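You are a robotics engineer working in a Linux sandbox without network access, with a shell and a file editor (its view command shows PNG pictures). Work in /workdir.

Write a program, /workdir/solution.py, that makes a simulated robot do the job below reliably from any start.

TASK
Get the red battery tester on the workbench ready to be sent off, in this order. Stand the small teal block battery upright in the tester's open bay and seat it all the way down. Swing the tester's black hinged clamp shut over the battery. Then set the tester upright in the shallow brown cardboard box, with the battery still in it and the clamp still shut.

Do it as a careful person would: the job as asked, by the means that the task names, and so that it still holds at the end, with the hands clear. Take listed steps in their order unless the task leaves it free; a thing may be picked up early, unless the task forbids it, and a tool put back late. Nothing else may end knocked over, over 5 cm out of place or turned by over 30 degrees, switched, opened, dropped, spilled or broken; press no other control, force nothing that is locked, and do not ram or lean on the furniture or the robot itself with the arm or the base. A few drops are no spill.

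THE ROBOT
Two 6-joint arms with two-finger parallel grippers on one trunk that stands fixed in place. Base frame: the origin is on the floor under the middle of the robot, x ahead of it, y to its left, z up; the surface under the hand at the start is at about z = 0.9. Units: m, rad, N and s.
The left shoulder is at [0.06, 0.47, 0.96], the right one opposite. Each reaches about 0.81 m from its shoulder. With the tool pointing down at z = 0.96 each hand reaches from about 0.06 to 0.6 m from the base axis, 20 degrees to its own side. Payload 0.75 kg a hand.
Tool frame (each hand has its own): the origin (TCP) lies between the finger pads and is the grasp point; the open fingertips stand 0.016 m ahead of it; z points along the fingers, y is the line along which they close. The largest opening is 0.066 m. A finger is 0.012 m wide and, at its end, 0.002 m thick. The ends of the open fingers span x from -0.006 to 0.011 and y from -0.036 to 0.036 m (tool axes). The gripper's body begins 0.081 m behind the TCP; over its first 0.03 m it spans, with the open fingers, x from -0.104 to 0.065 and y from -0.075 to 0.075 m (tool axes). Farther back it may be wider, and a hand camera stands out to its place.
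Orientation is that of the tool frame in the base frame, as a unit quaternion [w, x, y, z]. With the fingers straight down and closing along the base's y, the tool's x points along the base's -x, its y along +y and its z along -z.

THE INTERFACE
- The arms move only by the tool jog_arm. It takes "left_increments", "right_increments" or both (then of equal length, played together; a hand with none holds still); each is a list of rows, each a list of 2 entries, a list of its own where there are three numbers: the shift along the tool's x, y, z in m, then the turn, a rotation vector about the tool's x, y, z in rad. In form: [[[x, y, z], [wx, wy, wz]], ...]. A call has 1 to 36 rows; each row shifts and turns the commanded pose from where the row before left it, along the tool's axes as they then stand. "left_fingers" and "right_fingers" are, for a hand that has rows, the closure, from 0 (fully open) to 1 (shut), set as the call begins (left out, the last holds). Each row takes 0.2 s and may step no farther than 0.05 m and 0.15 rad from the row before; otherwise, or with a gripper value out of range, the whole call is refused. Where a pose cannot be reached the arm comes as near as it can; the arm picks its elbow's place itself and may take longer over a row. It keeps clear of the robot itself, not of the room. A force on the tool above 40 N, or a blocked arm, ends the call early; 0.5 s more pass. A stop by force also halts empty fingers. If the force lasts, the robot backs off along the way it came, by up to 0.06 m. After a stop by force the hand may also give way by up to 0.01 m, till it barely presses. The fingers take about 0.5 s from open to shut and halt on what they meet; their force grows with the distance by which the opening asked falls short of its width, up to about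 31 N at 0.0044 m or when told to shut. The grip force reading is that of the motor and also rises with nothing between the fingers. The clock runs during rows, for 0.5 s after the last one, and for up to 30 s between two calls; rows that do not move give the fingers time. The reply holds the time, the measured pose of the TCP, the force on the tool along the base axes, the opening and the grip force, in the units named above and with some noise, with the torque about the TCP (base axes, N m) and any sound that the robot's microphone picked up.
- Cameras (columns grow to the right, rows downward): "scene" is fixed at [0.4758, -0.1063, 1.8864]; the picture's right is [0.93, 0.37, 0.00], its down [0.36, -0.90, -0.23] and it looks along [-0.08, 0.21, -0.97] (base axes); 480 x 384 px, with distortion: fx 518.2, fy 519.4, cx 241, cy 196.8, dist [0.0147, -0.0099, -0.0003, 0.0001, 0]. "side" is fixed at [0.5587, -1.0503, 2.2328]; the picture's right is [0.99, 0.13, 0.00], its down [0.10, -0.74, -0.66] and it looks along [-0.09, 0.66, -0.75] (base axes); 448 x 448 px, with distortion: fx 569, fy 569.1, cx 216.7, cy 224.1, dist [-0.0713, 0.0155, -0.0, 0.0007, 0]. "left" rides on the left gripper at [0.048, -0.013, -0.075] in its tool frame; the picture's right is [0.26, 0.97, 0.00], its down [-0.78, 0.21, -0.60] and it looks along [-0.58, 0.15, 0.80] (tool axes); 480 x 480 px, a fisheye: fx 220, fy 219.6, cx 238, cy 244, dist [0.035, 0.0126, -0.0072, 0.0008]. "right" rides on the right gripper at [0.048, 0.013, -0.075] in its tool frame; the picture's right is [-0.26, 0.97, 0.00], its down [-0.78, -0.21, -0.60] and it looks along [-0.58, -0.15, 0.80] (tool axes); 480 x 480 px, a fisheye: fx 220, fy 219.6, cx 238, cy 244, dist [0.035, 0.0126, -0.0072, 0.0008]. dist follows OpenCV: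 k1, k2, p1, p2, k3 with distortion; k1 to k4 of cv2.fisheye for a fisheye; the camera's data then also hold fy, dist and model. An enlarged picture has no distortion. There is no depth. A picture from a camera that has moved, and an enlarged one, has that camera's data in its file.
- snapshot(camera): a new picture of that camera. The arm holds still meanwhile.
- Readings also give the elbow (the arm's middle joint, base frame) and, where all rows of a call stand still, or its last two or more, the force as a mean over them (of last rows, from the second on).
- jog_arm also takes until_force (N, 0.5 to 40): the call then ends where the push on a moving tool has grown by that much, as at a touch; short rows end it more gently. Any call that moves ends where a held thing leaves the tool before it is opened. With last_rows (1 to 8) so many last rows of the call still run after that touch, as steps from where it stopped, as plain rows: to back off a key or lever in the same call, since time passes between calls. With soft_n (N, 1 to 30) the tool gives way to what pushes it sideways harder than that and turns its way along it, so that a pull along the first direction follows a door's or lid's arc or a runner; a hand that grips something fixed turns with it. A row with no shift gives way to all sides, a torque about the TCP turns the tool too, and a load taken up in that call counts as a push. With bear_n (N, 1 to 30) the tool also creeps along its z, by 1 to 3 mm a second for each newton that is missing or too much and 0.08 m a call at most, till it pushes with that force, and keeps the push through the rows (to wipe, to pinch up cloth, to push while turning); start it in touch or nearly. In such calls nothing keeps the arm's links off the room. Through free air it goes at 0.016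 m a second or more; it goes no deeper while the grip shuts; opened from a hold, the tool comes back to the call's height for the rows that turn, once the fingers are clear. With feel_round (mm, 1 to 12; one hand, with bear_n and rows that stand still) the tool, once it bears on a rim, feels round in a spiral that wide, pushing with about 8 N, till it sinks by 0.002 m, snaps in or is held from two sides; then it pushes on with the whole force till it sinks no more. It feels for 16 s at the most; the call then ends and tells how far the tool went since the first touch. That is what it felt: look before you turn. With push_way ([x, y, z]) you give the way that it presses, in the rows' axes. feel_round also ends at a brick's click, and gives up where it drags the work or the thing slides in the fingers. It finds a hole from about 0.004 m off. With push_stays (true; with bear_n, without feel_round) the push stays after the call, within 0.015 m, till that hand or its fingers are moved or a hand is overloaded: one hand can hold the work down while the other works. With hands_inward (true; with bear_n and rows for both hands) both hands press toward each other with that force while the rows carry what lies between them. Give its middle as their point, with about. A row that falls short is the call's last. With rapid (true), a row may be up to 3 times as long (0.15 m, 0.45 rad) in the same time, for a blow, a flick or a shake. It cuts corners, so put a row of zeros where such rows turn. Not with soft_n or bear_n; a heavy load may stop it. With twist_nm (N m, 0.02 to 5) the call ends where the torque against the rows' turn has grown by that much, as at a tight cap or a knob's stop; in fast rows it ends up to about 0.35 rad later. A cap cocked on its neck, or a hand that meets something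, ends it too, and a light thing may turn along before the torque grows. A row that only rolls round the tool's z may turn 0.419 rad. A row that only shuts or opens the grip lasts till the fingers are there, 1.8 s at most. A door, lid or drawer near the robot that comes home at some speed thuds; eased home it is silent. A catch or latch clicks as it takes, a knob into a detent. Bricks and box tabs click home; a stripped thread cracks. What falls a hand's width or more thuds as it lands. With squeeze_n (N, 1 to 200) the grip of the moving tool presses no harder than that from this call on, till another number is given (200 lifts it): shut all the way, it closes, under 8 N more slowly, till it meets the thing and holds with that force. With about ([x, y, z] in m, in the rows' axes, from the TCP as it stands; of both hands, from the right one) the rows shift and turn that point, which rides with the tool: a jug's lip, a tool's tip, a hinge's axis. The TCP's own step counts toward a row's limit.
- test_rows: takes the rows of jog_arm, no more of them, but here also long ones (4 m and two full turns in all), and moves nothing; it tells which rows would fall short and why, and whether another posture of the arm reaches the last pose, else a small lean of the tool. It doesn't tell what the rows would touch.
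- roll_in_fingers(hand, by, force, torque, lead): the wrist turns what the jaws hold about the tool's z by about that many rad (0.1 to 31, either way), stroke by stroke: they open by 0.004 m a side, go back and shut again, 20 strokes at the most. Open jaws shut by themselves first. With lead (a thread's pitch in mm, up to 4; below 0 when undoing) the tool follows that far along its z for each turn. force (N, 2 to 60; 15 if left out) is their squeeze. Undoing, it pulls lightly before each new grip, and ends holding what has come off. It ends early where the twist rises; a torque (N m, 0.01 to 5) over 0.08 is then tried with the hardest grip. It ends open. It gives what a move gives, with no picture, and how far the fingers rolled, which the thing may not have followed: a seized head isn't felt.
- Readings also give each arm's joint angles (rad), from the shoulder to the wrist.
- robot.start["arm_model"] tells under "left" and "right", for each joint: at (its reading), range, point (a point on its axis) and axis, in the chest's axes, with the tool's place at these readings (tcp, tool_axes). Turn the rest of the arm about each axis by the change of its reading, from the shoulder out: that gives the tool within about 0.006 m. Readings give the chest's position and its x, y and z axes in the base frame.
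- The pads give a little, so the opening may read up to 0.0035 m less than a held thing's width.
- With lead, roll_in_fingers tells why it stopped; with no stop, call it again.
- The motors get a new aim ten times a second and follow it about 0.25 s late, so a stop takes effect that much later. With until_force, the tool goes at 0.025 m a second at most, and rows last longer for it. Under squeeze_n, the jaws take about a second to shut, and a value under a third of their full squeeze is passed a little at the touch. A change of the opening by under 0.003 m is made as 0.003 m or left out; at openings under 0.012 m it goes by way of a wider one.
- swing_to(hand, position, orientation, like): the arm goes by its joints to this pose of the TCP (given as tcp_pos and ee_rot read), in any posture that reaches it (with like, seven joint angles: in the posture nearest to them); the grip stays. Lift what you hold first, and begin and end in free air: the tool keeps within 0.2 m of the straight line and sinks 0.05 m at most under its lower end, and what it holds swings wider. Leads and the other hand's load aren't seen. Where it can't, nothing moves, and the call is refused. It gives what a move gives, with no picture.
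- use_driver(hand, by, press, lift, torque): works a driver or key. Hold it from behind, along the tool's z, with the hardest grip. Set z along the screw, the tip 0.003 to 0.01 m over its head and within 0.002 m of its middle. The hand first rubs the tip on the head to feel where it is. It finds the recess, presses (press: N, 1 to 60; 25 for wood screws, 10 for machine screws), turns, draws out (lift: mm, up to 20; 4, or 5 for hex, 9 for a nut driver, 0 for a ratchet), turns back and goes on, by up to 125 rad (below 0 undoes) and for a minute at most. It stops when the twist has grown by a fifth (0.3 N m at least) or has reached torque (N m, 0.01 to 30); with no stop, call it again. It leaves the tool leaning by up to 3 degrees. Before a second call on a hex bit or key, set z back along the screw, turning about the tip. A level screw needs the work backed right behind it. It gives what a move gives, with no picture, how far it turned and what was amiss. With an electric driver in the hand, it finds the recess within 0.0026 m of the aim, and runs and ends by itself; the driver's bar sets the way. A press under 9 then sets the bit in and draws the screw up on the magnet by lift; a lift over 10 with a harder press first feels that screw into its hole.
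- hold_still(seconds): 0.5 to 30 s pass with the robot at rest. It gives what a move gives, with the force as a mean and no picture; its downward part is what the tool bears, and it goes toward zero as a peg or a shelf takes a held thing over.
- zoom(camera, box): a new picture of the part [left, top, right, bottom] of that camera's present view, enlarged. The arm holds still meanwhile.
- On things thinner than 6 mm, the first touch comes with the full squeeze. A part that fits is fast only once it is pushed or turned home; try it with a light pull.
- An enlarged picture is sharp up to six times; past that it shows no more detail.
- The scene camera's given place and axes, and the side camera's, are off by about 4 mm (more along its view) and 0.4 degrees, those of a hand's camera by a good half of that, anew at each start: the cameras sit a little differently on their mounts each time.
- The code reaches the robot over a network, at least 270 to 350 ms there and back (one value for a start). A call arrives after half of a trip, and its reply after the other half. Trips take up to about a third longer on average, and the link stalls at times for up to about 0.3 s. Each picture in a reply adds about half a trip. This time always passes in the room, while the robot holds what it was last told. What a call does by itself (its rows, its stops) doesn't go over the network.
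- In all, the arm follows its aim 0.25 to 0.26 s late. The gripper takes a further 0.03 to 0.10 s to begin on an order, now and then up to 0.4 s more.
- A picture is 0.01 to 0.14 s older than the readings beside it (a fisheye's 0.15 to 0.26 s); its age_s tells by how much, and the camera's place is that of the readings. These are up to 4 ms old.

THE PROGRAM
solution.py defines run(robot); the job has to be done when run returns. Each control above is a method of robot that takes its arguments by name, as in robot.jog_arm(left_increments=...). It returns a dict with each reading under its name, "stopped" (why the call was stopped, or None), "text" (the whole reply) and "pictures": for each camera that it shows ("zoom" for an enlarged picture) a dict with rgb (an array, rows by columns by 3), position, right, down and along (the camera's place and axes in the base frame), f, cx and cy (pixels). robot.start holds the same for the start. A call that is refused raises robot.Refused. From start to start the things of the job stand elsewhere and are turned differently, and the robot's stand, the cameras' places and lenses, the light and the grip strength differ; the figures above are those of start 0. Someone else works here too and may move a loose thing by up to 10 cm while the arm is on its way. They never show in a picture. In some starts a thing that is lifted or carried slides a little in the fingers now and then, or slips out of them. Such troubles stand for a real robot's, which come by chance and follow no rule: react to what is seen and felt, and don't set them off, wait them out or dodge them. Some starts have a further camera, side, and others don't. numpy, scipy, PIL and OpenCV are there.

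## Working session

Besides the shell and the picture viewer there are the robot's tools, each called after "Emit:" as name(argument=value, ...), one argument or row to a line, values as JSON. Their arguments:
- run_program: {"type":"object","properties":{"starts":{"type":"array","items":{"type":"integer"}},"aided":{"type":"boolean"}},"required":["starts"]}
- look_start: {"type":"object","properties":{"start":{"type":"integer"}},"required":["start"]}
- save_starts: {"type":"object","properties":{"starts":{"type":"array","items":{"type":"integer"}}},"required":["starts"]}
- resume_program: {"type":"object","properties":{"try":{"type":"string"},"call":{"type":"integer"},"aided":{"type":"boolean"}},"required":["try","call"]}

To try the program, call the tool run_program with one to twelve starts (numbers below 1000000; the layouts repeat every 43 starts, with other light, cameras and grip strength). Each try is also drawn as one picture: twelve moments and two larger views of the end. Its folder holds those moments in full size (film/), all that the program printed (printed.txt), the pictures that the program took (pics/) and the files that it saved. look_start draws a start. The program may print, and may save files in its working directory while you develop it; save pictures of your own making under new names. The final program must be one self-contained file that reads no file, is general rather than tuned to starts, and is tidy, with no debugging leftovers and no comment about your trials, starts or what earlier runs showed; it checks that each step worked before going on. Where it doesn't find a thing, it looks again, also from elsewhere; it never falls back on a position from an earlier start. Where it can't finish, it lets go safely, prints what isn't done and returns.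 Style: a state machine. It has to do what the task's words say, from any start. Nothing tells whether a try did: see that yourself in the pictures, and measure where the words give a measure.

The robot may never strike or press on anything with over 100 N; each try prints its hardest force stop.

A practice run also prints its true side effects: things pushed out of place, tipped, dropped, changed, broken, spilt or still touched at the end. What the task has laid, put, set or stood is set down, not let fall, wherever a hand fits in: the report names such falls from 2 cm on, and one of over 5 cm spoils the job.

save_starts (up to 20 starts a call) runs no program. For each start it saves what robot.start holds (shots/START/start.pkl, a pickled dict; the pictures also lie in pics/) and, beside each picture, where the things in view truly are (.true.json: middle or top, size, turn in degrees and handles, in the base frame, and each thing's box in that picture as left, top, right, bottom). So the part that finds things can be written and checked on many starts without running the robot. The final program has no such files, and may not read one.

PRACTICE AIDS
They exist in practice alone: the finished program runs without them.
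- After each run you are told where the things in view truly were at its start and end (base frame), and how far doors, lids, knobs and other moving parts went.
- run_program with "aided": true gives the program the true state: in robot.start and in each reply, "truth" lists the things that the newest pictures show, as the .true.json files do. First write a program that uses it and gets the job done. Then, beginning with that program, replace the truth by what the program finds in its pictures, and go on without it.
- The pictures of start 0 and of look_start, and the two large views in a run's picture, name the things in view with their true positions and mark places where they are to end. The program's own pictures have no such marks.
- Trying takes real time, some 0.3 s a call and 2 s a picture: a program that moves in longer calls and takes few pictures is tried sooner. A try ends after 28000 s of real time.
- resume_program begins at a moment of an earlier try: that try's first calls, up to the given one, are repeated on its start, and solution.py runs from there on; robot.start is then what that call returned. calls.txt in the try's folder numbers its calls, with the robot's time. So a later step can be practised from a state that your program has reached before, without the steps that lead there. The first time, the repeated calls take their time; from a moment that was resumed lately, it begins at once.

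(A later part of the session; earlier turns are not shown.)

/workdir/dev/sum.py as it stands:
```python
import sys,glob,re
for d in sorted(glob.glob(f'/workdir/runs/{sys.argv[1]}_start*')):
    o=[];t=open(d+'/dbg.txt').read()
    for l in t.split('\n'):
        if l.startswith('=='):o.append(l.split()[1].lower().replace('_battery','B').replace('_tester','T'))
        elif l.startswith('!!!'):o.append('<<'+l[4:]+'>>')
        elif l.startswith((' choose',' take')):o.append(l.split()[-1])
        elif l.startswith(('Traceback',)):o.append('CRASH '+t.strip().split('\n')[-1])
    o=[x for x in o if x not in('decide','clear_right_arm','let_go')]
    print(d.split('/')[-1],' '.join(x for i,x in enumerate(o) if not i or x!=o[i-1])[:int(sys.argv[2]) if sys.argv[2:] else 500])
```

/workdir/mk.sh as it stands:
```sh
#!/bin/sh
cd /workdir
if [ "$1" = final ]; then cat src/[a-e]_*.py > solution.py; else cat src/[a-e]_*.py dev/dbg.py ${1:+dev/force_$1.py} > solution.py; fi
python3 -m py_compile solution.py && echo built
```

Emit:
run_program(
  starts=[1001,1002,1003,1004,1005,1006,1007,1008,1009,1010],
)

```text
start 1001: the program ran to its end; ended at 225 s after 115 calls; force stops 0; side effects: none; picture: runs/030_start1001/film.png
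truly, at the start (base frame, m): block battery middle [0.447, 0.242, 0.924], turned 120.0 degrees; battery tester bay top [0.598, 0.19, 0.93], turned 53.0 degrees; battery tester contact clamp middle [0.574, 0.158, 1.016], turned to 115.0 degrees (shut 0.0, open 115.0); battery tester middle [0.64, 0.19, 0.939], turned 143.0 degrees; ornament box top [0.55, -0.05, 0.904], turned -180.0 degrees; empty can middle [0.45, -0.45, 0.961], turned -90.0 degrees; battery tester test button middle [0.626, 0.228, 0.938], slid to -0.0 (shut 0.0, open 0.004); pool water tester read button middle [0.587, 0.45, 0.943], slid to -0.0 (shut 0.0, open 0.004)
truly, at the end (base frame, m): block battery middle [0.483, -0.025, 0.958], turned 50.0 degrees; battery tester bay top [0.484, -0.024, 0.934], turned -40.0 degrees; battery tester contact clamp middle [0.488, -0.027, 0.988], turned to 1.1 degrees (shut 0.0, open 115.0); battery tester middle [0.482, -0.066, 0.943], turned 50.0 degrees; ornament box top [0.55, -0.05, 0.904], turned -180.0 degrees; empty can middle [0.45, -0.45, 0.961], turned -90.0 degrees; battery tester test button middle [0.52, -0.054, 0.942], slid to -0.0 (shut 0.0, open 0.004); ornament box middle [0.55, -0.05, 0.93], turned -180.0 degrees
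truly, parts that move: battery tester contact clamp turns from 0 (shut) to 115 (open) degrees: 115 at the start, 1.1 to 115 on the way, 1.1 at the end; battery tester test button slides from 0 (shut) to 4 (open) mm: -0 at the start, -0 to -0 on the way, -0 at the end; pool water tester read button slides from 0 (shut) to 4 (open) mm: -0 at the start, -0 to -0 on the way, -0 at the end; pool water tester light cap turns from 0 (shut) to 110 (open) degrees: -0 at the start, -0 to -0 on the way, -0 at the end; battery drawer slides from 0 (shut) to 400 (open) mm: 0 at the start, 0 to 0 on the way, 0 at the end; pool test drawer slides from 0 (shut) to 400 (open) mm: 0 at the start, 0 to 0 on the way, 0 at the end; date label printer power switch turns from 0 (shut) to 36 (open) degrees: -0 at the start, -0 to -0 on the way, -0 at the end; date label printer print button slides from 0 (shut) to 4 (open) mm: -0 at the start, -0 to -0 on the way, -0 at the end
Done.

start 1002: the program ran to its end; ended at 267 s after 150 calls; force stops 0; side effects: none; picture: runs/030_start1002/film.png
truly, at the start (base frame, m): block battery middle [0.405, 0.181, 0.924], turned -71.0 degrees; battery tester bay top [0.65, 0.174, 0.93], turned -73.0 degrees; battery tester contact clamp middle [0.639, 0.212, 1.016], turned to 115.0 degrees (shut 0.0, open 115.0); battery tester middle [0.625, 0.14, 0.939], turned 17.0 degrees; ornament box top [0.555, -0.08, 0.904], turned 0.0 degrees; ornament box middle [0.555, -0.08, 0.93], turned 0.0 degrees; pool water tester read button middle [0.537, 0.4, 0.943], slid to -0.0 (shut 0.0, open 0.004); battery tester test button middle [0.664, 0.129, 0.938], slid to -0.0 (shut 0.0, open 0.004); pool water tester middle [0.6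, 0.4, 0.922], turned -90.0 degrees; pool water tester light cap middle [0.637, 0.4, 0.973], turned to -0.0 degrees (shut 0.0, open 110.0)
truly, at the end (base frame, m): block battery middle [0.491, -0.052, 0.958], turned 47.0 degrees; battery tester bay top [0.491, -0.053, 0.934], turned -42.0 degrees; battery tester contact clamp middle [0.495, -0.057, 0.988], turned to 1.2 degrees (shut 0.0, open 115.0); battery tester middle [0.487, -0.095, 0.943], turned 48.0 degrees; ornament box top [0.555, -0.08, 0.904], turned 0.0 degrees; empty can middle [0.4, -0.5, 0.961], turned -90.0 degrees; pool water tester read button middle [0.537, 0.4, 0.943], slid to -0.0 (shut 0.0, open 0.004); battery tester test button middle [0.526, -0.085, 0.942], slid to -0.0 (shut 0.0, open 0.004); pool water tester light cap middle [0.637, 0.4, 0.973], turned to -0.0 degrees (shut 0.0, open 110.0); pool water tester middle [0.6, 0.4, 0.922], turned -90.0 degrees
truly, parts that move: battery tester contact clamp turns from 0 (shut) to 115 (open) degrees: 115 at the start, 1.1 to 115 on the way, 1.2 at the end; pool water tester read button slides from 0 (shut) to 4 (open) mm: -0 at the start, -0 to -0 on the way, -0 at the end; battery tester test button slides from 0 (shut) to 4 (open) mm: -0 at the start, -0 to -0 on the way, -0 at the end; pool water tester light cap turns from 0 (shut) to 110 (open) degrees: -0 at the start, -0 to -0 on the way, -0 at the end; battery drawer slides from 0 (shut) to 400 (open) mm: 0 at the start, 0 to 0 on the way, 0 at the end; pool test drawer slides from 0 (shut) to 400 (open) mm: 0 at the start, 0 to 0 on the way, 0 at the end; date label printer power switch turns from 0 (shut) to 36 (open) degrees: -0 at the start, -0 to -0 on the way, -0 at the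 end; date label printer print button slides from 0 (shut) to 4 (open) mm: -0 at the start, -0 to -0 on the way, -0 at the end
Done.

start 1003: the program ran to its end; ended at 256 s after 144 calls; force stops 0; side effects: none; picture: runs/030_start1003/film.png
truly, at the start (base frame, m): block battery middle [0.416, 0.291, 0.924], turned -84.0 degrees; battery tester bay top [0.605, 0.266, 0.93], turned -69.0 degrees; battery tester contact clamp middle [0.591, 0.304, 1.016], turned to 115.0 degrees (shut 0.0, open 115.0); battery tester middle [0.582, 0.231, 0.939], turned 21.0 degrees; ornament box top [0.49, -0.024, 0.904], turned -4.0 degrees; empty can middle [0.45, -0.45, 0.961], turned -90.0 degrees; pool water tester read button middle [0.587, 0.45, 0.943], slid to -0.0 (shut 0.0, open 0.004); pool water tester middle [0.65, 0.45, 0.922], turned -90.0 degrees; battery tester test button middle [0.622, 0.222, 0.938], slid to -0.0 (shut 0.0, open 0.004); pool water tester light cap middle [0.687, 0.45, 0.973], turned to -0.0 degrees (shut 0.0, open 110.0); test vial middle [0.73, 0.33, 0.931], turned -180.0 degrees; battery drawer middle [0.547, 0.35, 0.742], slid to 0.0 (shut 0.0, open 0.4)
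truly, at the end (base frame, m): block battery middle [0.561, -0.005, 0.958], turned 56.0 degrees; battery tester bay top [0.562, -0.007, 0.934], turned -34.0 degrees; battery tester contact clamp middle [0.566, -0.009, 0.988], turned to 1.2 degrees (shut 0.0, open 115.0); battery tester middle [0.564, -0.049, 0.943], turned 56.0 degrees; ornament box top [0.49, -0.024, 0.904], turned -4.0 degrees; empty can middle [0.45, -0.45, 0.961], turned -90.0 degrees; ornament box middle [0.49, -0.024, 0.93], turned -4.0 degrees; battery tester test button middle [0.601, -0.033, 0.942], slid to -0.0 (shut 0.0, open 0.004); pool water tester read button middle [0.587, 0.45, 0.943], slid to -0.0 (shut 0.0, open 0.004)
truly, parts that move: battery tester contact clamp turns from 0 (shut) to 115 (open) degrees: 115 at the start, 1.2 to 115 on the way, 1.2 at the end; pool water tester read button slides from 0 (shut) to 4 (open) mm: -0 at the start, -0 to -0 on the way, -0 at the end; battery tester test button slides from 0 (shut) to 4 (open) mm: -0 at the start, -0 to -0 on the way, -0 at the end; pool water tester light cap turns from 0 (shut) to 110 (open) degrees: -0 at the start, -0 to -0 on the way, -0 at the end; battery drawer slides from 0 (shut) to 400 (open) mm: 0 at the start, 0 to 0 on the way, 0 at the end; date label printer power switch turns from 0 (shut) to 36 (open) degrees: -0 at the start, -0 to -0 on the way, -0 at the end; pool test drawer slides from 0 (shut) to 400 (open) mm: 0 at the start, 0 to 0 on the way, 0 at the end; date label printer print button slides from 0 (shut) to 4 (open) mm: -0 at the start, -0 to -0 on the way, -0 at the end
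Done.

start 1004: the program ran to its end; ended at 228 s after 126 calls; force stops 0; side effects: none; picture: runs/030_start1004/film.png
truly, at the start (base frame, m): block battery middle [0.571, 0.282, 0.924], turned -39.0 degrees; battery tester bay top [0.626, 0.135, 0.93], turned -100.0 degrees; battery tester contact clamp middle [0.633, 0.175, 1.016], turned to 115.0 degrees (shut 0.0, open 115.0); battery tester middle [0.588, 0.117, 0.939], turned -10.0 degrees; ornament box top [0.5, -0.1, 0.904], turned 180.0 degrees; ornament box middle [0.5, -0.1, 0.93], turned 180.0 degrees; pool water tester read button middle [0.537, 0.4, 0.943], slid to -0.0 (shut 0.0, open 0.004); battery tester test button middle [0.618, 0.089, 0.938], slid to -0.0 (shut 0.0, open 0.004); pool water tester middle [0.6, 0.4, 0.922], turned -90.0 degrees; pool water tester light cap middle [0.637, 0.4, 0.973], turned to -0.0 degrees (shut 0.0, open 110.0)
truly, at the end (base frame, m): block battery middle [0.386, -0.119, 0.958], turned 0.0 degrees; battery tester bay top [0.386, -0.119, 0.934], turned -89.0 degrees; battery tester contact clamp middle [0.387, -0.124, 0.988], turned to 1.1 degrees (shut 0.0, open 115.0); battery tester middle [0.353, -0.145, 0.943], turned 1.0 degrees; ornament box top [0.498, -0.1, 0.904], turned 180.0 degrees; empty can middle [0.4, -0.5, 0.961], turned -90.0 degrees; battery tester test button middle [0.387, -0.166, 0.942], slid to -0.0 (shut 0.0, open 0.004); pool water tester read button middle [0.537, 0.4, 0.943], slid to -0.0 (shut 0.0, open 0.004); ornament box middle [0.498, -0.1, 0.93], turned 180.0 degrees
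truly, parts that move: battery tester contact clamp turns from 0 (shut) to 115 (open) degrees: 115 at the start, 1.1 to 115 on the way, 1.1 at the end; pool water tester read button slides from 0 (shut) to 4 (open) mm: -0 at the start, -0 to -0 on the way, -0 at the end; battery tester test button slides from 0 (shut) to 4 (open) mm: -0 at the start, -0 to -0 on the way, -0 at the end; pool water tester light cap turns from 0 (shut) to 110 (open) degrees: -0 at the start, -0 to -0 on the way, -0 at the end; battery drawer slides from 0 (shut) to 400 (open) mm: 0 at the start, 0 to 0 on the way, 0 at the end; pool test drawer slides from 0 (shut) to 400 (open) mm: 0 at the start, 0 to 0 on the way, 0 at the end; date label printer power switch turns from 0 (shut) to 36 (open) degrees: -0 at the start, -0 to -0 on the way, -0 at the end; date label printer print button slides from 0 (shut) to 4 (open) mm: -0 at the start, -0 to -0 on the way, -0 at the end
Done.

start 1005: the program ran to its end; ended at 237 s after 124 calls; force stops 0; side effects: none; picture: runs/030_start1005/film.png
truly, at the start (base frame, m): block battery middle [0.612, 0.244, 0.924], turned -68.0 degrees; battery tester bay top [0.459, 0.192, 0.93], turned -35.0 degrees; battery tester contact clamp middle [0.426, 0.215, 1.016], turned to 115.0 degrees (shut 0.0, open 115.0); battery tester middle [0.46, 0.15, 0.939], turned 55.0 degrees; ornament box top [0.5, -0.1, 0.904], turned -180.0 degrees; empty can middle [0.4, -0.5, 0.961], turned -90.0 degrees; battery tester test button middle [0.498, 0.165, 0.938], slid to -0.0 (shut 0.0, open 0.004); pool water tester read button middle [0.537, 0.4, 0.943], slid to -0.0 (shut 0.0, open 0.004)
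truly, at the end (base frame, m): block battery middle [0.433, -0.076, 0.958], turned 51.0 degrees; battery tester bay top [0.434, -0.076, 0.934], turned -39.0 degrees; battery tester contact clamp middle [0.438, -0.08, 0.988], turned to 1.1 degrees (shut 0.0, open 115.0); battery tester middle [0.432, -0.119, 0.943], turned 51.0 degrees; ornament box top [0.5, -0.1, 0.904], turned -180.0 degrees; empty can middle [0.4, -0.5, 0.961], turned -90.0 degrees; pool water tester read button middle [0.537, 0.4, 0.943], slid to -0.0 (shut 0.0, open 0.004); battery tester test button middle [0.47, -0.106, 0.942], slid to -0.0 (shut 0.0, open 0.004); ornament box middle [0.5, -0.1, 0.93], turned -180.0 degrees
truly, parts that move: battery tester contact clamp turns from 0 (shut) to 115 (open) degrees: 115 at the start, 1.1 to 115 on the way, 1.1 at the end; battery tester test button slides from 0 (shut) to 4 (open) mm: -0 at the start, -0 to -0 on the way, -0 at the end; pool water tester read button slides from 0 (shut) to 4 (open) mm: -0 at the start, -0 to -0 on the way, -0 at the end; pool water tester light cap turns from 0 (shut) to 110 (open) degrees: -0 at the start, -0 to -0 on the way, -0 at the end; battery drawer slides from 0 (shut) to 400 (open) mm: 0 at the start, 0 to 0 on the way, 0 at the end; pool test drawer slides from 0 (shut) to 400 (open) mm: 0 at the start, 0 to 0 on the way, 0 at the end; date label printer power switch turns from 0 (shut) to 36 (open) degrees: -0 at the start, -0 to -0 on the way, -0 at the end; date label printer print button slides from 0 (shut) to 4 (open) mm: -0 at the start, -0 to -0 on the way, -0 at the end
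SHIFT: the arm stopped short (stopped in row 6 (left hand): the held thing left the tool; the commanded pose is now the measured one)
Done.

start 1006: the program ran to its end; ended at 208 s after 117 calls; force stops 0; side effects: none; picture: runs/030_start1006/film.png
truly, at the start (base frame, m): block battery middle [0.425, 0.356, 0.924], turned -111.0 degrees; battery tester bay top [0.419, 0.103, 0.93], turned 153.0 degrees; battery tester contact clamp middle [0.454, 0.085, 1.016], turned to 115.0 degrees (shut 0.0, open 115.0); battery tester middle [0.412, 0.145, 0.939], turned -117.0 degrees; ornament box top [0.5, -0.1, 0.904], turned 180.0 degrees; battery tester test button middle [0.377, 0.125, 0.938], slid to -0.0 (shut 0.0, open 0.004); ornament box middle [0.5, -0.1, 0.93], turned 180.0 degrees; pool water tester read button middle [0.537, 0.4, 0.943], slid to -0.0 (shut 0.0, open 0.004); pool water tester middle [0.6, 0.4, 0.922], turned -90.0 degrees; pool water tester light cap middle [0.637, 0.4, 0.973], turned to -0.0 degrees (shut 0.0, open 110.0)
truly, at the end (base frame, m): block battery middle [0.436, -0.073, 0.958], turned 50.0 degrees; battery tester bay top [0.436, -0.075, 0.934], turned -40.0 degrees; battery tester contact clamp middle [0.44, -0.078, 0.988], turned to 1.2 degrees (shut 0.0, open 115.0); battery tester middle [0.434, -0.117, 0.943], turned 50.0 degrees; ornament box top [0.5, -0.1, 0.904], turned 180.0 degrees; empty can middle [0.4, -0.5, 0.961], turned -90.0 degrees; pool water tester read button middle [0.537, 0.4, 0.943], slid to -0.0 (shut 0.0, open 0.004); battery tester test button middle [0.473, -0.105, 0.942], slid to -0.0 (shut 0.0, open 0.004); pool water tester light cap middle [0.637,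 0.4, 0.973], turned to -0.0 degrees (shut 0.0, open 110.0); ornament box middle [0.5, -0.1, 0.93], turned 180.0 degrees; pool water tester middle [0.6, 0.4, 0.922], turned -90.0 degrees
truly, parts that move: battery tester contact clamp turns from 0 (shut) to 115 (open) degrees: 115 at the start, 1.2 to 115 on the way, 1.2 at the end; battery tester test button slides from 0 (shut) to 4 (open) mm: -0 at the start, -0 to -0 on the way, -0 at the end; pool water tester read button slides from 0 (shut) to 4 (open) mm: -0 at the start, -0 to -0 on the way, -0 at the end; pool water tester light cap turns from 0 (shut) to 110 (open) degrees: -0 at the start, -0 to -0 on the way, -0 at the end; battery drawer slides from 0 (shut) to 400 (open) mm: 0 at the start, 0 to 0 on the way, 0 at the end; pool test drawer slides from 0 (shut) to 400 (open) mm: 0 at the start, 0 to 0 on the way, 0 at the end; date label printer power switch turns from 0 (shut) to 36 (open) degrees: -0 at the start, -0 to -0 on the way, -0 at the end; date label printer print button slides from 0 (shut) to 4 (open) mm: -0 at the start, -0 to -0 on the way, -0 at the end
Done.

start 1007: the program ran to its end; ended at 206 s after 114 calls; force stops 0; side effects: none; picture: runs/030_start1007/film.png
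truly, at the start (base frame, m): block battery middle [0.435, 0.287, 0.924], turned 93.0 degrees; battery tester bay top [0.568, 0.147, 0.93], turned 176.0 degrees; battery tester contact clamp middle [0.608, 0.144, 1.016], turned to 115.0 degrees (shut 0.0, open 115.0); battery tester middle [0.545, 0.182, 0.939], turned -94.0 degrees; ornament box top [0.5, -0.1, 0.904], turned -180.0 degrees; empty can middle [0.4, -0.5, 0.961], turned -90.0 degrees; battery tester test button middle [0.521, 0.149, 0.938], slid to -0.0 (shut 0.0, open 0.004); pool water tester read button middle [0.537, 0.4, 0.943], slid to -0.0 (shut 0.0, open 0.004); pool water tester middle [0.6, 0.4, 0.922], turned -90.0 degrees; pool water tester light cap middle [0.637, 0.4, 0.973], turned to -0.0 degrees (shut 0.0, open 110.0); ornament box middle [0.5, -0.1, 0.93], turned -180.0 degrees; test vial middle [0.68, 0.28, 0.931], turned -180.0 degrees
truly, at the end (base frame, m): block battery middle [0.432, -0.082, 0.958], turned 50.0 degrees; battery tester bay top [0.432, -0.082, 0.934], turned -40.0 degrees; battery tester contact clamp middle [0.436, -0.085, 0.988], turned to 1.1 degrees (shut 0.0, open 115.0); battery tester middle [0.429, -0.124, 0.943], turned 50.0 degrees; ornament box top [0.5, -0.1, 0.904], turned -180.0 degrees; empty can middle [0.4, -0.5, 0.961], turned -90.0 degrees; pool water tester read button middle [0.537, 0.4, 0.943], slid to -0.0 (shut 0.0, open 0.004); battery tester test button middle [0.468, -0.112, 0.942], slid to -0.0 (shut 0.0, open 0.004); ornament box middle [0.5, -0.1, 0.93], turned -180.0 degrees
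truly, parts that move: battery tester contact clamp turns from 0 (shut) to 115 (open) degrees: 115 at the start, 1.1 to 115 on the way, 1.1 at the end; battery tester test button slides from 0 (shut) to 4 (open) mm: -0 at the start, -0 to -0 on the way, -0 at the end; pool water tester read button slides from 0 (shut) to 4 (open) mm: -0 at the start, -0 to -0 on the way, -0 at the end; pool water tester light cap turns from 0 (shut) to 110 (open) degrees: -0 at the start, -0 to -0 on the way, -0 at the end; battery drawer slides from 0 (shut) to 400 (open) mm: 0 at the start, 0 to 0 on the way, 0 at the end; pool test drawer slides from 0 (shut) to 400 (open) mm: 0 at the start, 0 to 0 on the way, 0 at the end; bulb drawer slides from 0 (shut) to 400 (open) mm: 0 at the start, 0 to 0 on the way, 0 at the end; date label printer power switch turns from 0 (shut) to 36 (open) degrees: -0 at the start, -0 to -0 on the way, -0 at the end
Done.

start 1008: the program ran to its end; ended at 256 s after 139 calls; force stops 0; side effects: none; picture: runs/030_start1008/film.png
truly, at the start (base frame, m): block battery middle [0.385, 0.337, 0.924], turned 133.0 degrees; battery tester bay top [0.643, 0.294, 0.93], turned -71.0 degrees; battery tester contact clamp middle [0.63, 0.332, 1.016], turned to 115.0 degrees (shut 0.0, open 115.0); battery tester middle [0.619, 0.259, 0.939], turned 19.0 degrees; ornament box top [0.487, 0.004, 0.904], turned -177.0 degrees; empty can middle [0.4, -0.4, 0.961], turned -90.0 degrees; pool water tester read button middle [0.537, 0.5, 0.943], slid to -0.0 (shut 0.0, open 0.004); pool water tester light cap middle [0.637, 0.5, 0.973], turned to -0.0 degrees (shut 0.0, open 110.0); pool water tester middle [0.6, 0.5, 0.922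], turned -90.0 degrees; battery tester test button middle [0.658, 0.249, 0.938], slid to -0.0 (shut 0.0, open 0.004); test vial middle [0.68, 0.38, 0.931], turned -180.0 degrees; battery drawer middle [0.497, 0.4, 0.742], slid to 0.0 (shut 0.0, open 0.4); ornament box middle [0.487, 0.004, 0.93], turned -177.0 degrees
truly, at the end (base frame, m): block battery middle [0.555, 0.034, 0.958], turned 63.0 degrees; battery tester bay top [0.556, 0.034, 0.934], turned -26.0 degrees; battery tester contact clamp middle [0.561, 0.032, 0.988], turned to 1.1 degrees (shut 0.0, open 115.0); battery tester middle [0.563, -0.007, 0.943], turned 64.0 degrees; ornament box top [0.487, 0.004, 0.904], turned -177.0 degrees; empty can middle [0.4, -0.4, 0.961], turned -90.0 degrees; ornament box middle [0.487, 0.004, 0.93], turned -177.0 degrees; battery tester test button middle [0.598, 0.013, 0.942], slid to -0.0 (shut 0.0, open 0.004)
truly, parts that move: battery tester contact clamp turns from 0 (shut) to 115 (open) degrees: 115 at the start, 1.1 to 115 on the way, 1.1 at the end; pool water tester read button slides from 0 (shut) to 4 (open) mm: -0 at the start, -0 to -0 on the way, -0 at the end; pool water tester light cap turns from 0 (shut) to 110 (open) degrees: -0 at the start, -0 to -0 on the way, -0 at the end; battery tester test button slides from 0 (shut) to 4 (open) mm: -0 at the start, -0 to -0 on the way, -0 at the end; battery drawer slides from 0 (shut) to 400 (open) mm: 0 at the start, 0 to 0 on the way, 0 at the end; pool test drawer slides from 0 (shut) to 400 (open) mm: 0 at the start, 0 to 0 on the way, 0 at the end; bulb drawer slides from 0 (shut) to 400 (open) mm: 0 at the start, 0 to 0 on the way, 0 at the end; date label printer power switch turns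 from 0 (shut) to 36 (open) degrees: -0 at the start, -0 to -0 on the way, -0 at the end
Done.

start 1009: the program ran to its end; ended at 221 s after 122 calls; force stops 0; side effects: none; picture: runs/030_start1009/film.png
truly, at the start (base frame, m): block battery middle [0.481, 0.285, 0.924], turned -60.0 degrees; battery tester bay top [0.455, 0.096, 0.93], turned 43.0 degrees; battery tester contact clamp middle [0.425, 0.068, 1.016], turned to 115.0 degrees (shut 0.0, open 115.0); battery tester middle [0.496, 0.088, 0.939], turned 133.0 degrees; ornament box top [0.55, -0.15, 0.904], turned -180.0 degrees; empty can middle [0.45, -0.55, 0.961], turned -90.0 degrees; battery tester test button middle [0.489, 0.128, 0.938], slid to -0.0 (shut 0.0, open 0.004); pool water tester read button middle [0.587, 0.35, 0.943], slid to -0.0 (shut 0.0, open 0.004)
truly, at the end (base frame, m): block battery middle [0.438, -0.085, 0.958], turned 69.0 degrees; battery tester bay top [0.44, -0.085, 0.934], turned -20.0 degrees; battery tester contact clamp middle [0.445, -0.086, 0.988], turned to 1.2 degrees (shut 0.0, open 115.0); battery tester middle [0.452, -0.125, 0.943], turned 70.0 degrees; ornament box top [0.55, -0.15, 0.904], turned 180.0 degrees; empty can middle [0.45, -0.55, 0.961], turned -90.0 degrees; pool water tester read button middle [0.587, 0.35, 0.943], slid to -0.0 (shut 0.0, open 0.004); battery tester test button middle [0.484, -0.101, 0.942], slid to -0.0 (shut 0.0, open 0.004)
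truly, parts that move: battery tester contact clamp turns from 0 (shut) to 115 (open) degrees: 115 at the start, 1.2 to 115 on the way, 1.2 at the end; battery tester test button slides from 0 (shut) to 4 (open) mm: -0 at the start, -0 to -0 on the way, -0 at the end; pool water tester read button slides from 0 (shut) to 4 (open) mm: -0 at the start, -0 to -0 on the way, -0 at the end; pool water tester light cap turns from 0 (shut) to 110 (open) degrees: -0 at the start, -0 to -0 on the way, -0 at the end; battery drawer slides from 0 (shut) to 400 (open) mm: 0 at the start, 0 to 0 on the way, 0 at the end; pool test drawer slides from 0 (shut) to 400 (open) mm: 0 at the start, 0 to 0 on the way, 0 at the end; bulb drawer slides from 0 (shut) to 400 (open) mm: 0 at the start, 0 to 0 on the way, 0 at the end; date label printer power switch turns from 0 (shut) to 36 (open) degrees: -0 at the start, -0 to -0 on the way, -0 at the end
Done.

start 1010: the program ran to its end; ended at 328 s after 169 calls; force stops 0; side effects: none; picture: runs/030_start1010/film.png
truly, at the start (base frame, m): block battery middle [0.576, 0.254, 0.924], turned -59.0 degrees; battery tester bay top [0.426, 0.145, 0.93], turned 63.0 degrees; battery tester contact clamp middle [0.408, 0.109, 1.016], turned to 115.0 degrees (shut 0.0, open 115.0); battery tester middle [0.468, 0.152, 0.939], turned 153.0 degrees; ornament box top [0.5, -0.1, 0.904], turned -180.0 degrees; empty can middle [0.4, -0.5, 0.961], turned -90.0 degrees; battery tester test button middle [0.448, 0.187, 0.938], slid to -0.0 (shut 0.0, open 0.004); pool water tester read button middle [0.537, 0.4, 0.943], slid to -0.0 (shut 0.0, open 0.004); pool water tester middle [0.6, 0.4, 0.922], turned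 -90.0 degrees; pool water tester light cap middle [0.637, 0.4, 0.973], turned to -0.0 degrees (shut 0.0, open 110.0); ornament box middle [0.5, -0.1, 0.93], turned -180.0 degrees
truly, at the end (base frame, m): block battery middle [0.436, -0.074, 0.958], turned 49.0 degrees; battery tester bay top [0.433, -0.072, 0.934], turned -40.0 degrees; battery tester contact clamp middle [0.437, -0.075, 0.988], turned to 1.0 degrees (shut 0.0, open 115.0); battery tester middle [0.43, -0.114, 0.943], turned 50.0 degrees; ornament box top [0.5, -0.1, 0.904], turned -180.0 degrees; empty can middle [0.4, -0.5, 0.961], turned -90.0 degrees; pool water tester read button middle [0.537, 0.4, 0.943], slid to -0.0 (shut 0.0, open 0.004); battery tester test button middle [0.469, -0.102, 0.942], slid to -0.0 (shut 0.0, open 0.004); ornament box middle [0.5, -0.1, 0.93], turned -180.0 degrees; pool water tester light cap middle [0.637, 0.4, 0.973], turned to -0.0 degrees (shut 0.0, open 110.0)
truly, parts that move: battery tester contact clamp turns from 0 (shut) to 115 (open) degrees: 115 at the start, 1 to 115 on the way, 1 at the end; battery tester test button slides from 0 (shut) to 4 (open) mm: -0 at the start, -0 to -0 on the way, -0 at the end; pool water tester read button slides from 0 (shut) to 4 (open) mm: -0 at the start, -0 to -0 on the way, -0 at the end; pool water tester light cap turns from 0 (shut) to 110 (open) degrees: -0 at the start, -0 to -0 on the way, -0 at the end; battery drawer slides from 0 (shut) to 400 (open) mm: 0 at the start, 0 to 0 on the way, 0 at the end; pool test drawer slides from 0 (shut) to 400 (open) mm: 0 at the start, 0 to 0 on the way, 0 at the end; date label printer power switch turns from 0 (shut) to 36 (open) degrees: -0 at the start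, -0 to -0 on the way, -0 at the end; date label printer print button slides from 0 (shut) to 4 (open) mm: -0 at the start, -0 to -0 on the way, -0 at the end
BOX_TESTER: the arm stopped short (stopped in row 5 (left hand): the held thing left the tool; the commanded pose is now the measured one)
TAKE_TESTER: the tester has slid in the fingers
Done.
```

```bash
cd /workdir; cp solution.py dev/final_v1.py; ls runs/030_start1010 runs/030_start1010/film | head -40 | tr '\n' ' '; cat > dev/ends.py <<'EOF'
import sys,glob,cv2,numpy as np
ims=[]
for d in sorted(glob.glob(f'/workdir/runs/{sys.argv[1]}_start*')):
    z=sorted(glob.glob(d+'/pics/*zoom*.png'))[-1]
    im=cv2.resize(cv2.imread(z),(250,250),interpolation=cv2.INTER_AREA);cv2.putText(im,d.split('start')[-1],(4,18),0,.6,(255,255,255),2);ims.append(im)
while len(ims)%5:ims.append(ims[0]*0)
cv2.imwrite('/workdir/pics/a.png',np.vstack([np.hstack(ims[i:i+5]) for i in range(0,len(ims),5)]))
EOF
python3 dev/ends.py 030; grep -n -i -B3 -A2 'left the tool' runs/030_start1010/calls.txt | cut -c1-250; head -c 600 runs/030_start1010/calls.txt; grep -il 'thud' runs/030_*/*.txt
```

```text
runs/030_start1010: calls.txt film film.png pics printed.txt solution.py  runs/030_start1010/film: 00_0s.png 01_22s.png 02_38s.png 03_57s.png 04_82s.png 05_109s.png 06_128s.png 07_160s.png 08_193s.png 09_239s.png 10_271s.png 11_328s.png 1 2.4 s jog_arm
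2 2.8 s snapshot
3 5.7 s jog_arm
4 6.0 s snapshot
5 6.6 s snapshot
6 7.2 s snapshot
7 14.7 s jog_arm
8 15.1 s zoom
9 16.2 s snapshot
10 21.7 s jog_arm
11 22.0 s snapshot
12 27.7 s jog_arm
13 28.1 s zoom
14 29.2 s snapshot
15 34.4 s jog_arm
16 34.7 s snapshot
17 37.6 s snapshot
18 44.8 s jog_arm
19 45.2 s zoom
20 47.5 s jog_arm
21 47.9 s zoom
22 49.9 s jog_arm
23 52.5 s jog_arm
24 53.0 s zoom
25 55.0 s jog_arm
26 56.1 s jog_arm
27 56.5 s zoom
28 57.2 s snapshot
29 59.9 s jog_arm
30 66.0 s jog_arm
31 66.3 s zoom
32 67.0 s zoom
33 67.8 s zoom
34 70.2 s jog_arm
35 70.6 s zoom
36 71
```

View /workdir/pics/a.png

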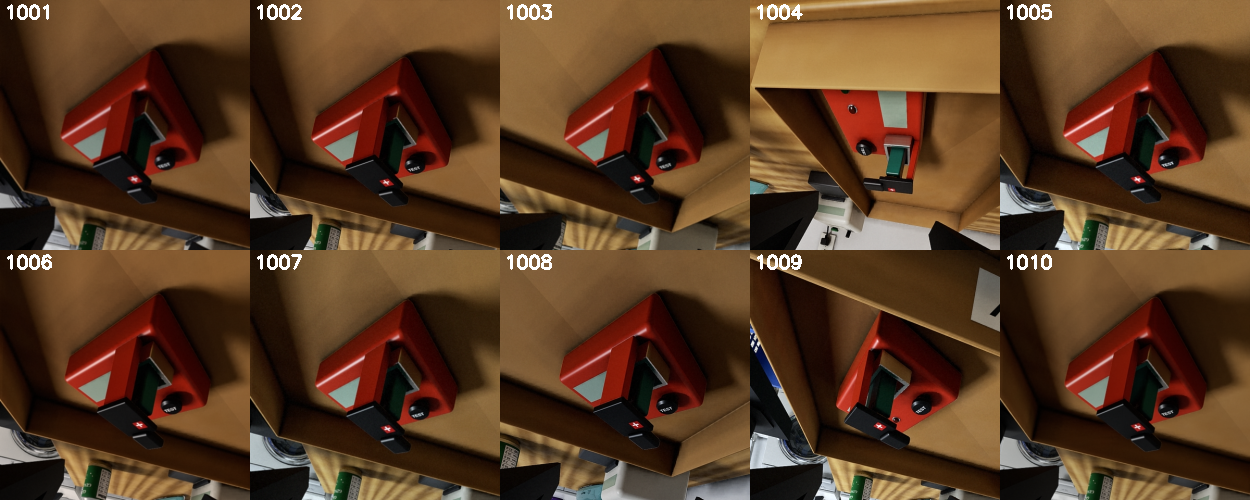

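```bash
cd /workdir; ./mk.sh
```

```text
built
```

Emit:
run_program(
  starts=[1004,1010],
  aided=true,
)

```text
start 1004: the program ran to its end; ended at 280 s after 154 calls; force stops 0; side effects: none; picture: runs/031_start1004/film.png
truly, at the start (base frame, m): block battery middle [0.571, 0.282, 0.924], turned -39.0 degrees; battery tester bay top [0.626, 0.135, 0.93], turned -100.0 degrees; battery tester contact clamp middle [0.633, 0.175, 1.016], turned to 115.0 degrees (shut 0.0, open 115.0); battery tester middle [0.588, 0.117, 0.939], turned -10.0 degrees; ornament box top [0.5, -0.1, 0.904], turned 180.0 degrees; ornament box middle [0.5, -0.1, 0.93], turned 180.0 degrees; pool water tester read button middle [0.537, 0.4, 0.943], slid to -0.0 (shut 0.0, open 0.004); battery tester test button middle [0.618, 0.089, 0.938], slid to -0.0 (shut 0.0, open 0.004); pool water tester middle [0.6, 0.4, 0.922], turned -90.0 degrees; pool water tester light cap middle [0.637, 0.4, 0.973], turned to -0.0 degrees (shut 0.0, open 110.0)
truly, at the end (base frame, m): block battery middle [0.39, -0.079, 0.958], turned 50.0 degrees; battery tester bay top [0.392, -0.079, 0.934], turned -40.0 degrees; battery tester contact clamp middle [0.395, -0.083, 0.988], turned to 1.2 degrees (shut 0.0, open 115.0); battery tester middle [0.389, -0.122, 0.943], turned 50.0 degrees; ornament box top [0.499, -0.104, 0.904], turned 179.0 degrees; empty can middle [0.4, -0.5, 0.961], turned -90.0 degrees; battery tester test button middle [0.428, -0.109, 0.942], slid to -0.0 (shut 0.0, open 0.004); pool water tester read button middle [0.537, 0.4, 0.943], slid to -0.0 (shut 0.0, open 0.004); ornament box middle [0.499, -0.104, 0.93], turned 179.0 degrees
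truly, parts that move: battery tester contact clamp turns from 0 (shut) to 115 (open) degrees: 115 at the start, 1.2 to 115 on the way, 1.2 at the end; pool water tester read button slides from 0 (shut) to 4 (open) mm: -0 at the start, -0 to -0 on the way, -0 at the end; battery tester test button slides from 0 (shut) to 4 (open) mm: -0 at the start, -0 to -0 on the way, -0 at the end; pool water tester light cap turns from 0 (shut) to 110 (open) degrees: -0 at the start, -0 to -0 on the way, -0 at the end; battery drawer slides from 0 (shut) to 400 (open) mm: 0 at the start, 0 to 0 on the way, 0 at the end; pool test drawer slides from 0 (shut) to 400 (open) mm: 0 at the start, 0 to 0 on the way, 0 at the end; date label printer power switch turns from 0 (shut) to 36 (open) degrees: -0 at the start, -0 to -0 on the way, -0 at the end; date label printer print button slides from 0 (shut) to 4 (open) mm: -0 at the start, -0 to -0 on the way, -0 at the end
Done.

start 1010: the program ran to its end; ended at 355 s after 183 calls; force stops 0; side effects: none; picture: runs/031_start1010/film.png
truly, at the start (base frame, m): block battery middle [0.576, 0.254, 0.924], turned -59.0 degrees; battery tester bay top [0.426, 0.145, 0.93], turned 63.0 degrees; battery tester contact clamp middle [0.408, 0.109, 1.016], turned to 115.0 degrees (shut 0.0, open 115.0); battery tester middle [0.468, 0.152, 0.939], turned 153.0 degrees; ornament box top [0.5, -0.1, 0.904], turned -180.0 degrees; empty can middle [0.4, -0.5, 0.961], turned -90.0 degrees; battery tester test button middle [0.448, 0.187, 0.938], slid to -0.0 (shut 0.0, open 0.004); pool water tester read button middle [0.537, 0.4, 0.943], slid to -0.0 (shut 0.0, open 0.004); pool water tester middle [0.6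, 0.4, 0.922], turned -90.0 degrees; pool water tester light cap middle [0.637, 0.4, 0.973], turned to -0.0 degrees (shut 0.0, open 110.0); ornament box middle [0.5, -0.1, 0.93], turned -180.0 degrees
truly, at the end (base frame, m): block battery middle [0.45, -0.084, 0.958], turned 50.0 degrees; battery tester bay top [0.442, -0.079, 0.934], turned -40.0 degrees; battery tester contact clamp middle [0.446, -0.082, 0.987], turned to -0.0 degrees (shut 0.0, open 115.0); battery tester middle [0.44, -0.121, 0.943], turned 50.0 degrees; ornament box top [0.5, -0.1, 0.904], turned -180.0 degrees; empty can middle [0.4, -0.5, 0.961], turned -90.0 degrees; pool water tester read button middle [0.537, 0.4, 0.943], slid to -0.0 (shut 0.0, open 0.004); battery tester test button middle [0.478, -0.109, 0.942], slid to -0.0 (shut 0.0, open 0.004); ornament box middle [0.5, -0.1, 0.93], turned -180.0 degrees; pool water tester light cap middle [0.637, 0.4, 0.973], turned to -0.0 degrees (shut 0.0, open 110.0)
truly, parts that move: battery tester contact clamp turns from 0 (shut) to 115 (open) degrees: 115 at the start, -0 to 115 on the way, -0 at the end; battery tester test button slides from 0 (shut) to 4 (open) mm: -0 at the start, -0 to -0 on the way, -0 at the end; pool water tester read button slides from 0 (shut) to 4 (open) mm: -0 at the start, -0 to -0 on the way, -0 at the end; pool water tester light cap turns from 0 (shut) to 110 (open) degrees: -0 at the start, -0 to -0 on the way, -0 at the end; battery drawer slides from 0 (shut) to 400 (open) mm: 0 at the start, 0 to 0 on the way, 0 at the end; pool test drawer slides from 0 (shut) to 400 (open) mm: 0 at the start, 0 to 0 on the way, 0 at the end; date label printer power switch turns from 0 (shut) to 36 (open)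 degrees: -0 at the start, -0 to -0 on the way, -0 at the end; date label printer print button slides from 0 (shut) to 4 (open) mm: -0 at the start, -0 to -0 on the way, -0 at the end
Done.
```

```bash
cd /workdir; ./mk.sh final; python3 dev/sum.py 031 900; grep -n 'search_box' runs/031_start1004/dbg.txt; grep -A32 '^== BOX_TESTER' runs/031_start1004/dbg.txt | cut -c1-170
```

```text
built
031_start1004 survey shift h-0t50 <<the arm stopped short (stopped in row 4 (left hand): the held thing left the tool; the commanded pose is now the measured one)>> survey shift h-0t50 inspect takeB h90t25 seatB inspect shut_clamp h-0t30 inspect takeT h-90t44P boxT inspect withdraw
031_start1010 survey takeB h90t25 seatB <<the tester has been moved>> survey takeB h90t25 seatB inspect shut_clamp h180t45 inspect shift h90t-0 inspect takeT h-90t44P boxT <<the arm stopped short (stopped in row 5 (left hand): the held thing left the tool; the commanded pose is now the measured one)>> survey takeT h-90t44P boxT inspect withdraw
16:   search_box (508,-92,0.0 y0 l0.0) 0.23
18:   search_box (508,-92,0.0 y0 l0.0) 0.28
66:   search_box (509,-94,0.0 y179 l0.0) 0.16
68:   search_box (506,-96,0.0 y178 l0.0) 0.21
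207:   search_box (467,-91,0.0 y179 l0.0) 0.29
209:   search_box (469,-91,0.0 y179 l0.0) 0.43
== BOX_TESTER T(412,224,0.0 y14 l0.0) BNone cl0 loadedTrue dq[0 -0 -0 2 2 -6] off[23 20 1]
   .133 t243 n7 p[429 281 156] e[-2 -0 -0] q[40 20]15 s205 F14 op24/33 t[399 211 133]16/0 a[424 245 148]15/0 cl1  
   best_fit #134 0.78 0.78 166 (410,223,93.8 y15 l0.8)
   tip in load [33.8 42.6 47.9] turn [0 -1 1]
   .135 t248 n19 p[430 -51 150] e[-1 1 -6] q[5 34]10 s48 F32 op24/33 t[429 -124 127]39/1 a[439 -83 142]39/1 cl1  
   .136 t250 n1 p[430 -52 151] e[-1 -0 -2] q[9 37]17 s47 F26 op24/33 t[429 -125 129]39/1 a[439 -84 144]39/1 cl1  
   search_box (467,-91,0.0 y179 l0.0) 0.29
   .138 t252 n5 p[380 -52 149] e[0 -2 -5] q[48 28]20 s65 F29 op24/33 t[392 -123 127]51/0 a[393 -81 142]50/0 cl1  
   search_box (469,-91,0.0 y179 l0.0) 0.43
   best_fit #140 0.77 0.77 167 (397,-111,86.6 y50 l0.7)
   tip in load [33.5 43.0 48.4] turn [1 -0 0]
 put (396,-109,4.0 y49 l0.0)
   .141 t256 n6 p[379 -50 89] e[0 -1 8] q[6 17]4 s90 F7 op24/33 t[391 -122 68]51/0 a[392 -80 82]50/0 cl1  
   best_fit #142 0.72 0.72 158 (398,-110,26.9 y49 l0.2)
   tip in load [33.5 43.9 49.0] turn [1 0 0]
 lower (378,-49,66.6 y139 l135.9)
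   .143 t258 n2 p[378 -50 84] e[-1 -1 -1] q[7 18]9 s91 F4 op24/33 t[388 -121 62]50/1 a[390 -79 77]50/1 cl1  
   .144 t259 n2 p[378 -47 79] e[-0 2 -1] q[5 23]9 s93 F9 op24/33 t[390 -119 57]51/1 a[391 -77 72]50/1 cl1  
   .145 t261 n2 p[380 -48 75] e[2 1 -1] q[8 19]9 s94 F4 op24/33 t[391 -120 52]51/1 a[393 -78 67]50/1 cl1  
   .146 t262 n2 p[380 -50 73] e[2 -1 2] q[8 14]9 s94 F8 op24/33 t[391 -122 51]51/1 a[392 -79 66]50/1 cl1  
   .147 t263 n2 p[377 -50 70] e[-1 -2 1] q[29 2]12 s95 F13 op24/33 t[389 -122 48]51/0 a[390 -80 63]51/0 cl1  
   .148 t264 n2 p[377 -49 66] e[-1 -0 -1] q[22 11]10 s98 F14 op24/33 t[389 -121 44]51/0 a[390 -79 58]50/0 cl1  
   .149 t266 n2 p[378 -49 65] e[-1 -1 4] q[5 6]13 s99 F11 op24/33 t[389 -121 43]50/0 a[390 -79 58]50/0 cl1  
   .150 t268 n4 p[379 -48 62] e[0 1 1] q[7 13]7 s100 F7 op46/0 t[389 -122 43]50/0 a[390 -79 58]50/0 cl1  
   .151 t270 n8 p[353 -25 111] e[1 -0 3] q[40 6]16 s113 F22 op46/0 t[389 -122 43]50/0 a[390 -79 58]50/0 cl1  
== INSPECT T(396,-109,4.0 y49 l0.0) BNone cl0 loadedTrue dq[0 -0 -0 2 2 -6] off[23 20 1]
   .152 t274 n14 p[437 13 165] e[-1 1 -3] q[2 28]7 s26 F33 op66/0 t[389 -122 43]50/0 a[390 -79 58]50/0 cl1  
   refit_tester #153 0.73 0.73 193 (396,-110,3.8 y50 l0.3)
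   clamp_angle 2 0.86
   fit_tester #153 0.77 0.77 193 (396,-110,3.9 y50 l0.3)
   clamp_angle 2 0.86
   fit_tester #153 0.77 0.77 193 (396,-110,3.9 y50 l0.3)
== DECIDE T(396,-109,4.0 y50 l0.0) BNone cl0 loadedTrue dq[0 -0 0 2 2 -6] off[23 20 1]
```

```bash
cd /workdir; grep -n -B7 -A22 '^!!! the arm stopped' runs/031_start1010/dbg.txt | cut -c1-215; cat dev/common.py | cut -c1-220; python3 dev/ends.py 031
```

```text
205-   .134 t260 n4 p[340 145 73] e[0 -1 -5] q[41 3]7 s120 F12 op24/23 t[399 157 50]134/0 a[356 162 64]135/0 cl1  
206-   .135 t261 n1 p[340 145 77] e[0 -0 -1] q[43 1]8 s120 F11 op24/24 t[399 157 54]134/0 a[356 162 68]135/0 cl1  
207-   best_fit #136 0.85 0.85 183 (401,159,14.2 y135 l0.3)
208-   tip in load [34.2 43.6 48.5] turn [-0 -0 0]
209-== BOX_TESTER T(401,159,0.0 y135 l0.0) BNone cl0 loadedTrue dq[1 0 -0 -4 -1 -1] off[-7 -6 -0]
210-   .137 t264 n6 p[340 146 155] e[0 1 -1] q[38 16]13 s90 F3 op0/18 t[396 139 39]142/0 a[352 141 54]143/0 cl1 stopped in row 5 (left hand): the held thing left the tool; the commanded pose is now the measured one 
211-   .138 t266 n0 p[339 147 156] e[-0 2 -0] q[0 -3]9 s90 F19 op0/18 t[396 139 39]142/0 a[352 141 54]143/0 cl1  
212:!!! the arm stopped short (stopped in row 5 (left hand): the held thing left the tool; the commanded pose is now the measured one)
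213-== LET_GO T(401,159,0.0 y135 l0.0) BNone cl0 loadedTrue dq[1 0 -0 -4 -1 -1] off[-7 -6 -0]
214-   .139 t268 n4 p[339 147 156] e[-1 2 0] q[3 11]4 s89 F17 op46/0 t[396 139 39]142/0 a[352 141 54]143/0 cl1  
215-== SURVEY T(401,159,0.0 y135 l0.0) BNone cl0 loadedTrue dq[1 0 -0 -4 -1 -1] off[-7 -6 -0]
216-   .140 t271 n10 p[247 147 276] e[3 -2 -4] q[-1 16]7 s56 F22 op66/0 t[396 139 39]142/0 a[352 141 54]143/0 cl1  
217-   .142 t274 n8 p[243 150 280] e[-1 1 -0] q[33 1]7 s73 F20 op66/0 t[396 139 39]142/0 a[352 141 54]143/0 cl1  
218-   search_tester #144 0.88 0.88 311 (397,140,0.6 y143 l0.1)
219-   search_tester #145 0.49 0.49 179 (388,170,-0.1 y144 l0.1)
220-   search_tester #141 0.90 0.90 257 (397,140,0.3 y143 l1.5)
221-   search_tester #143 0.82 0.82 271 (396,142,1.9 y143 l1.1)
222-   .146 t281 n8 p[338 205 192] e[-0 0 3] q[29 -5]10 s202 F14 op66/0 t[396 139 39]142/0 a[352 141 54]143/0 cl1  
223-   refit_tester #147 0.75 0.75 265 (397,141,-0.8 y143 l0.7)
224-   clamp_angle 3 0.87
225-   fit_tester #147 0.79 0.79 270 (398,141,-0.8 y143 l0.3)
226-   clamp_angle 2 0.88
227-   fit_tester #147 0.79 0.79 270 (398,141,-0.8 y143 l0.3)
228-   search_box (505,-100,0.0 y0 l0.0) 0.36
229-   .149 t287 n6 p[337 117 254] e[1 1 -3] q[-4 20]4 s169 F14 op66/0 t[396 139 39]142/0 a[352 141 54]143/0 cl1  
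230-   search_box (505,-95,0.0 y0 l0.0) 0.37
231-   find_obstacles [716 289 48 20 60] [619 410 124 75 60] [600 404 96 60 96] [578 382 70 38 132]
232-== DECIDE T(398,142,0.0 y143 l0.0) BNone cl0 loadedTrue dq[1 0 -0 -4 -1 -2] off[-7 -6 1]
233-== TAKE_TESTER T(398,142,0.0 y143 l0.0) BNone cl0 loadedTrue dq[1 0 -0 -4 -1 -2] off[-7 -6 1]
234- choose h-90t44P
import sys,pickle,glob,json,time,os
for _f in sorted(glob.glob('/workdir/src/[a-e]_*.py')): exec(compile(open(_f).read(),_f,'exec'))
from PIL import Image
np.set_printoptions(precision=4,suppress=True,linewidth=170)
def meas(r,side='left'):
    q=r[side+'_ee_rot'];return pose(Rotation.from_quat([*q[1:],q[0]]).as_matrix(),r[side+'_tcp_pos'])
def truth(r): return {t['name']+('_top' if 'top' in t else ''):t for t in r['truth']}
def shot(s):
    T={}
    for f in glob.glob(f'/workdir/shots/{s}/pics/*.true.json'):
        for t in json.load(open(f))['things']: T[t['name']+('_top' if 'top' in t else '')]=t
    return pickle.load(open(f'/workdir/shots/{s}/start.pkl','rb')),T
def tpose(t): return flat_pose(*(t.get('centre') or t['top'])[:2],t['yaw']*DEG)
def handpic(data,r,side='left'):
    p=Picture(data);p.cover_fingers(inverse(meas(r,side))@p.place,r[side+'_opening']);return p
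def overlay(pic,pts=(),sc=1,mask=True,text=''):
    im=pic.rgb.copy()
    if mask: im[pic.clear==0]=im[pic.clear==0]*.7+[0,0,70]
    im=cv2.resize(np.clip(im,0,255).astype(np.uint8),None,fx=sc,fy=sc,interpolation=cv2.INTER_CUBIC)
    for P in pts:
        for u in pic.project(P):
            if np.all(abs(u)<5000): cv2.circle(im,tuple(np.round((u+.5)*sc-.5).astype(int).tolist()),1,(255,255,0),-1)
    cv2.putText(im,text,(3,14),0,.5,(255,255,255));return im
def grid(ims,cols,out='/workdir/pics/a.png',size=None):
    if size: ims=[cv2.resize(i,(size,int(size*i.shape[0]/i.shape[1])),interpolation=cv2.INTER_AREA) for i in ims]
    w=max(i.shape[1] for i in ims);h=max(i.shape[0] for i in ims);M=Image.new('RGB',(w*cols,h*((len(ims)+cols-1)//cols)))
    for k,i in enumerate(ims): M.paste(Image.fromarray(i),(w*(k%cols),h*(k//cols)))
    M.save(out)
def loadpic(f):
    d=json.load(open(f.replace('.png','.json')));d=d.get('camera',d) if isinstance(d.get('camera'),dict) else d;d['rgb']=np.array(Image.open(f).convert('RGB'));return Picture(d)
def wire(im,pic,T,cub,sc=1,col=(0,255,255)):
    C=corners(cub);U=(pic.project(apply(T,C))+.5)*sc-.5
    for i in range(8):
        for j in range(i):
            if bin(i^j).count('1')==1:cv2.line(im,tuple(np.round(U[i]*16).astype(int).tolist()),tuple(np.round(U[j]*16).astype(int).tolist()),col,1,cv2.LINE_AA,4)
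def logpic(l):
    p=Picture(l['pic']);p.place=l['place'];p.cover_fingers(l['mount'],l['opening']);return p
def unsnap(d):
    p=Picture(d['pic']);p.place=d['place'];p.clear=np.unpackbits(d['clear'])[:p.clear.size].reshape(p.clear.shape);p.on_hand=d['on_hand'];p.n=d['n'];p.data=d['pic'];p.truth=d['truth'];return p
def log(run): return pickle.load(open(f'/workdir/runs/{run}/log.pkl','rb'))
```

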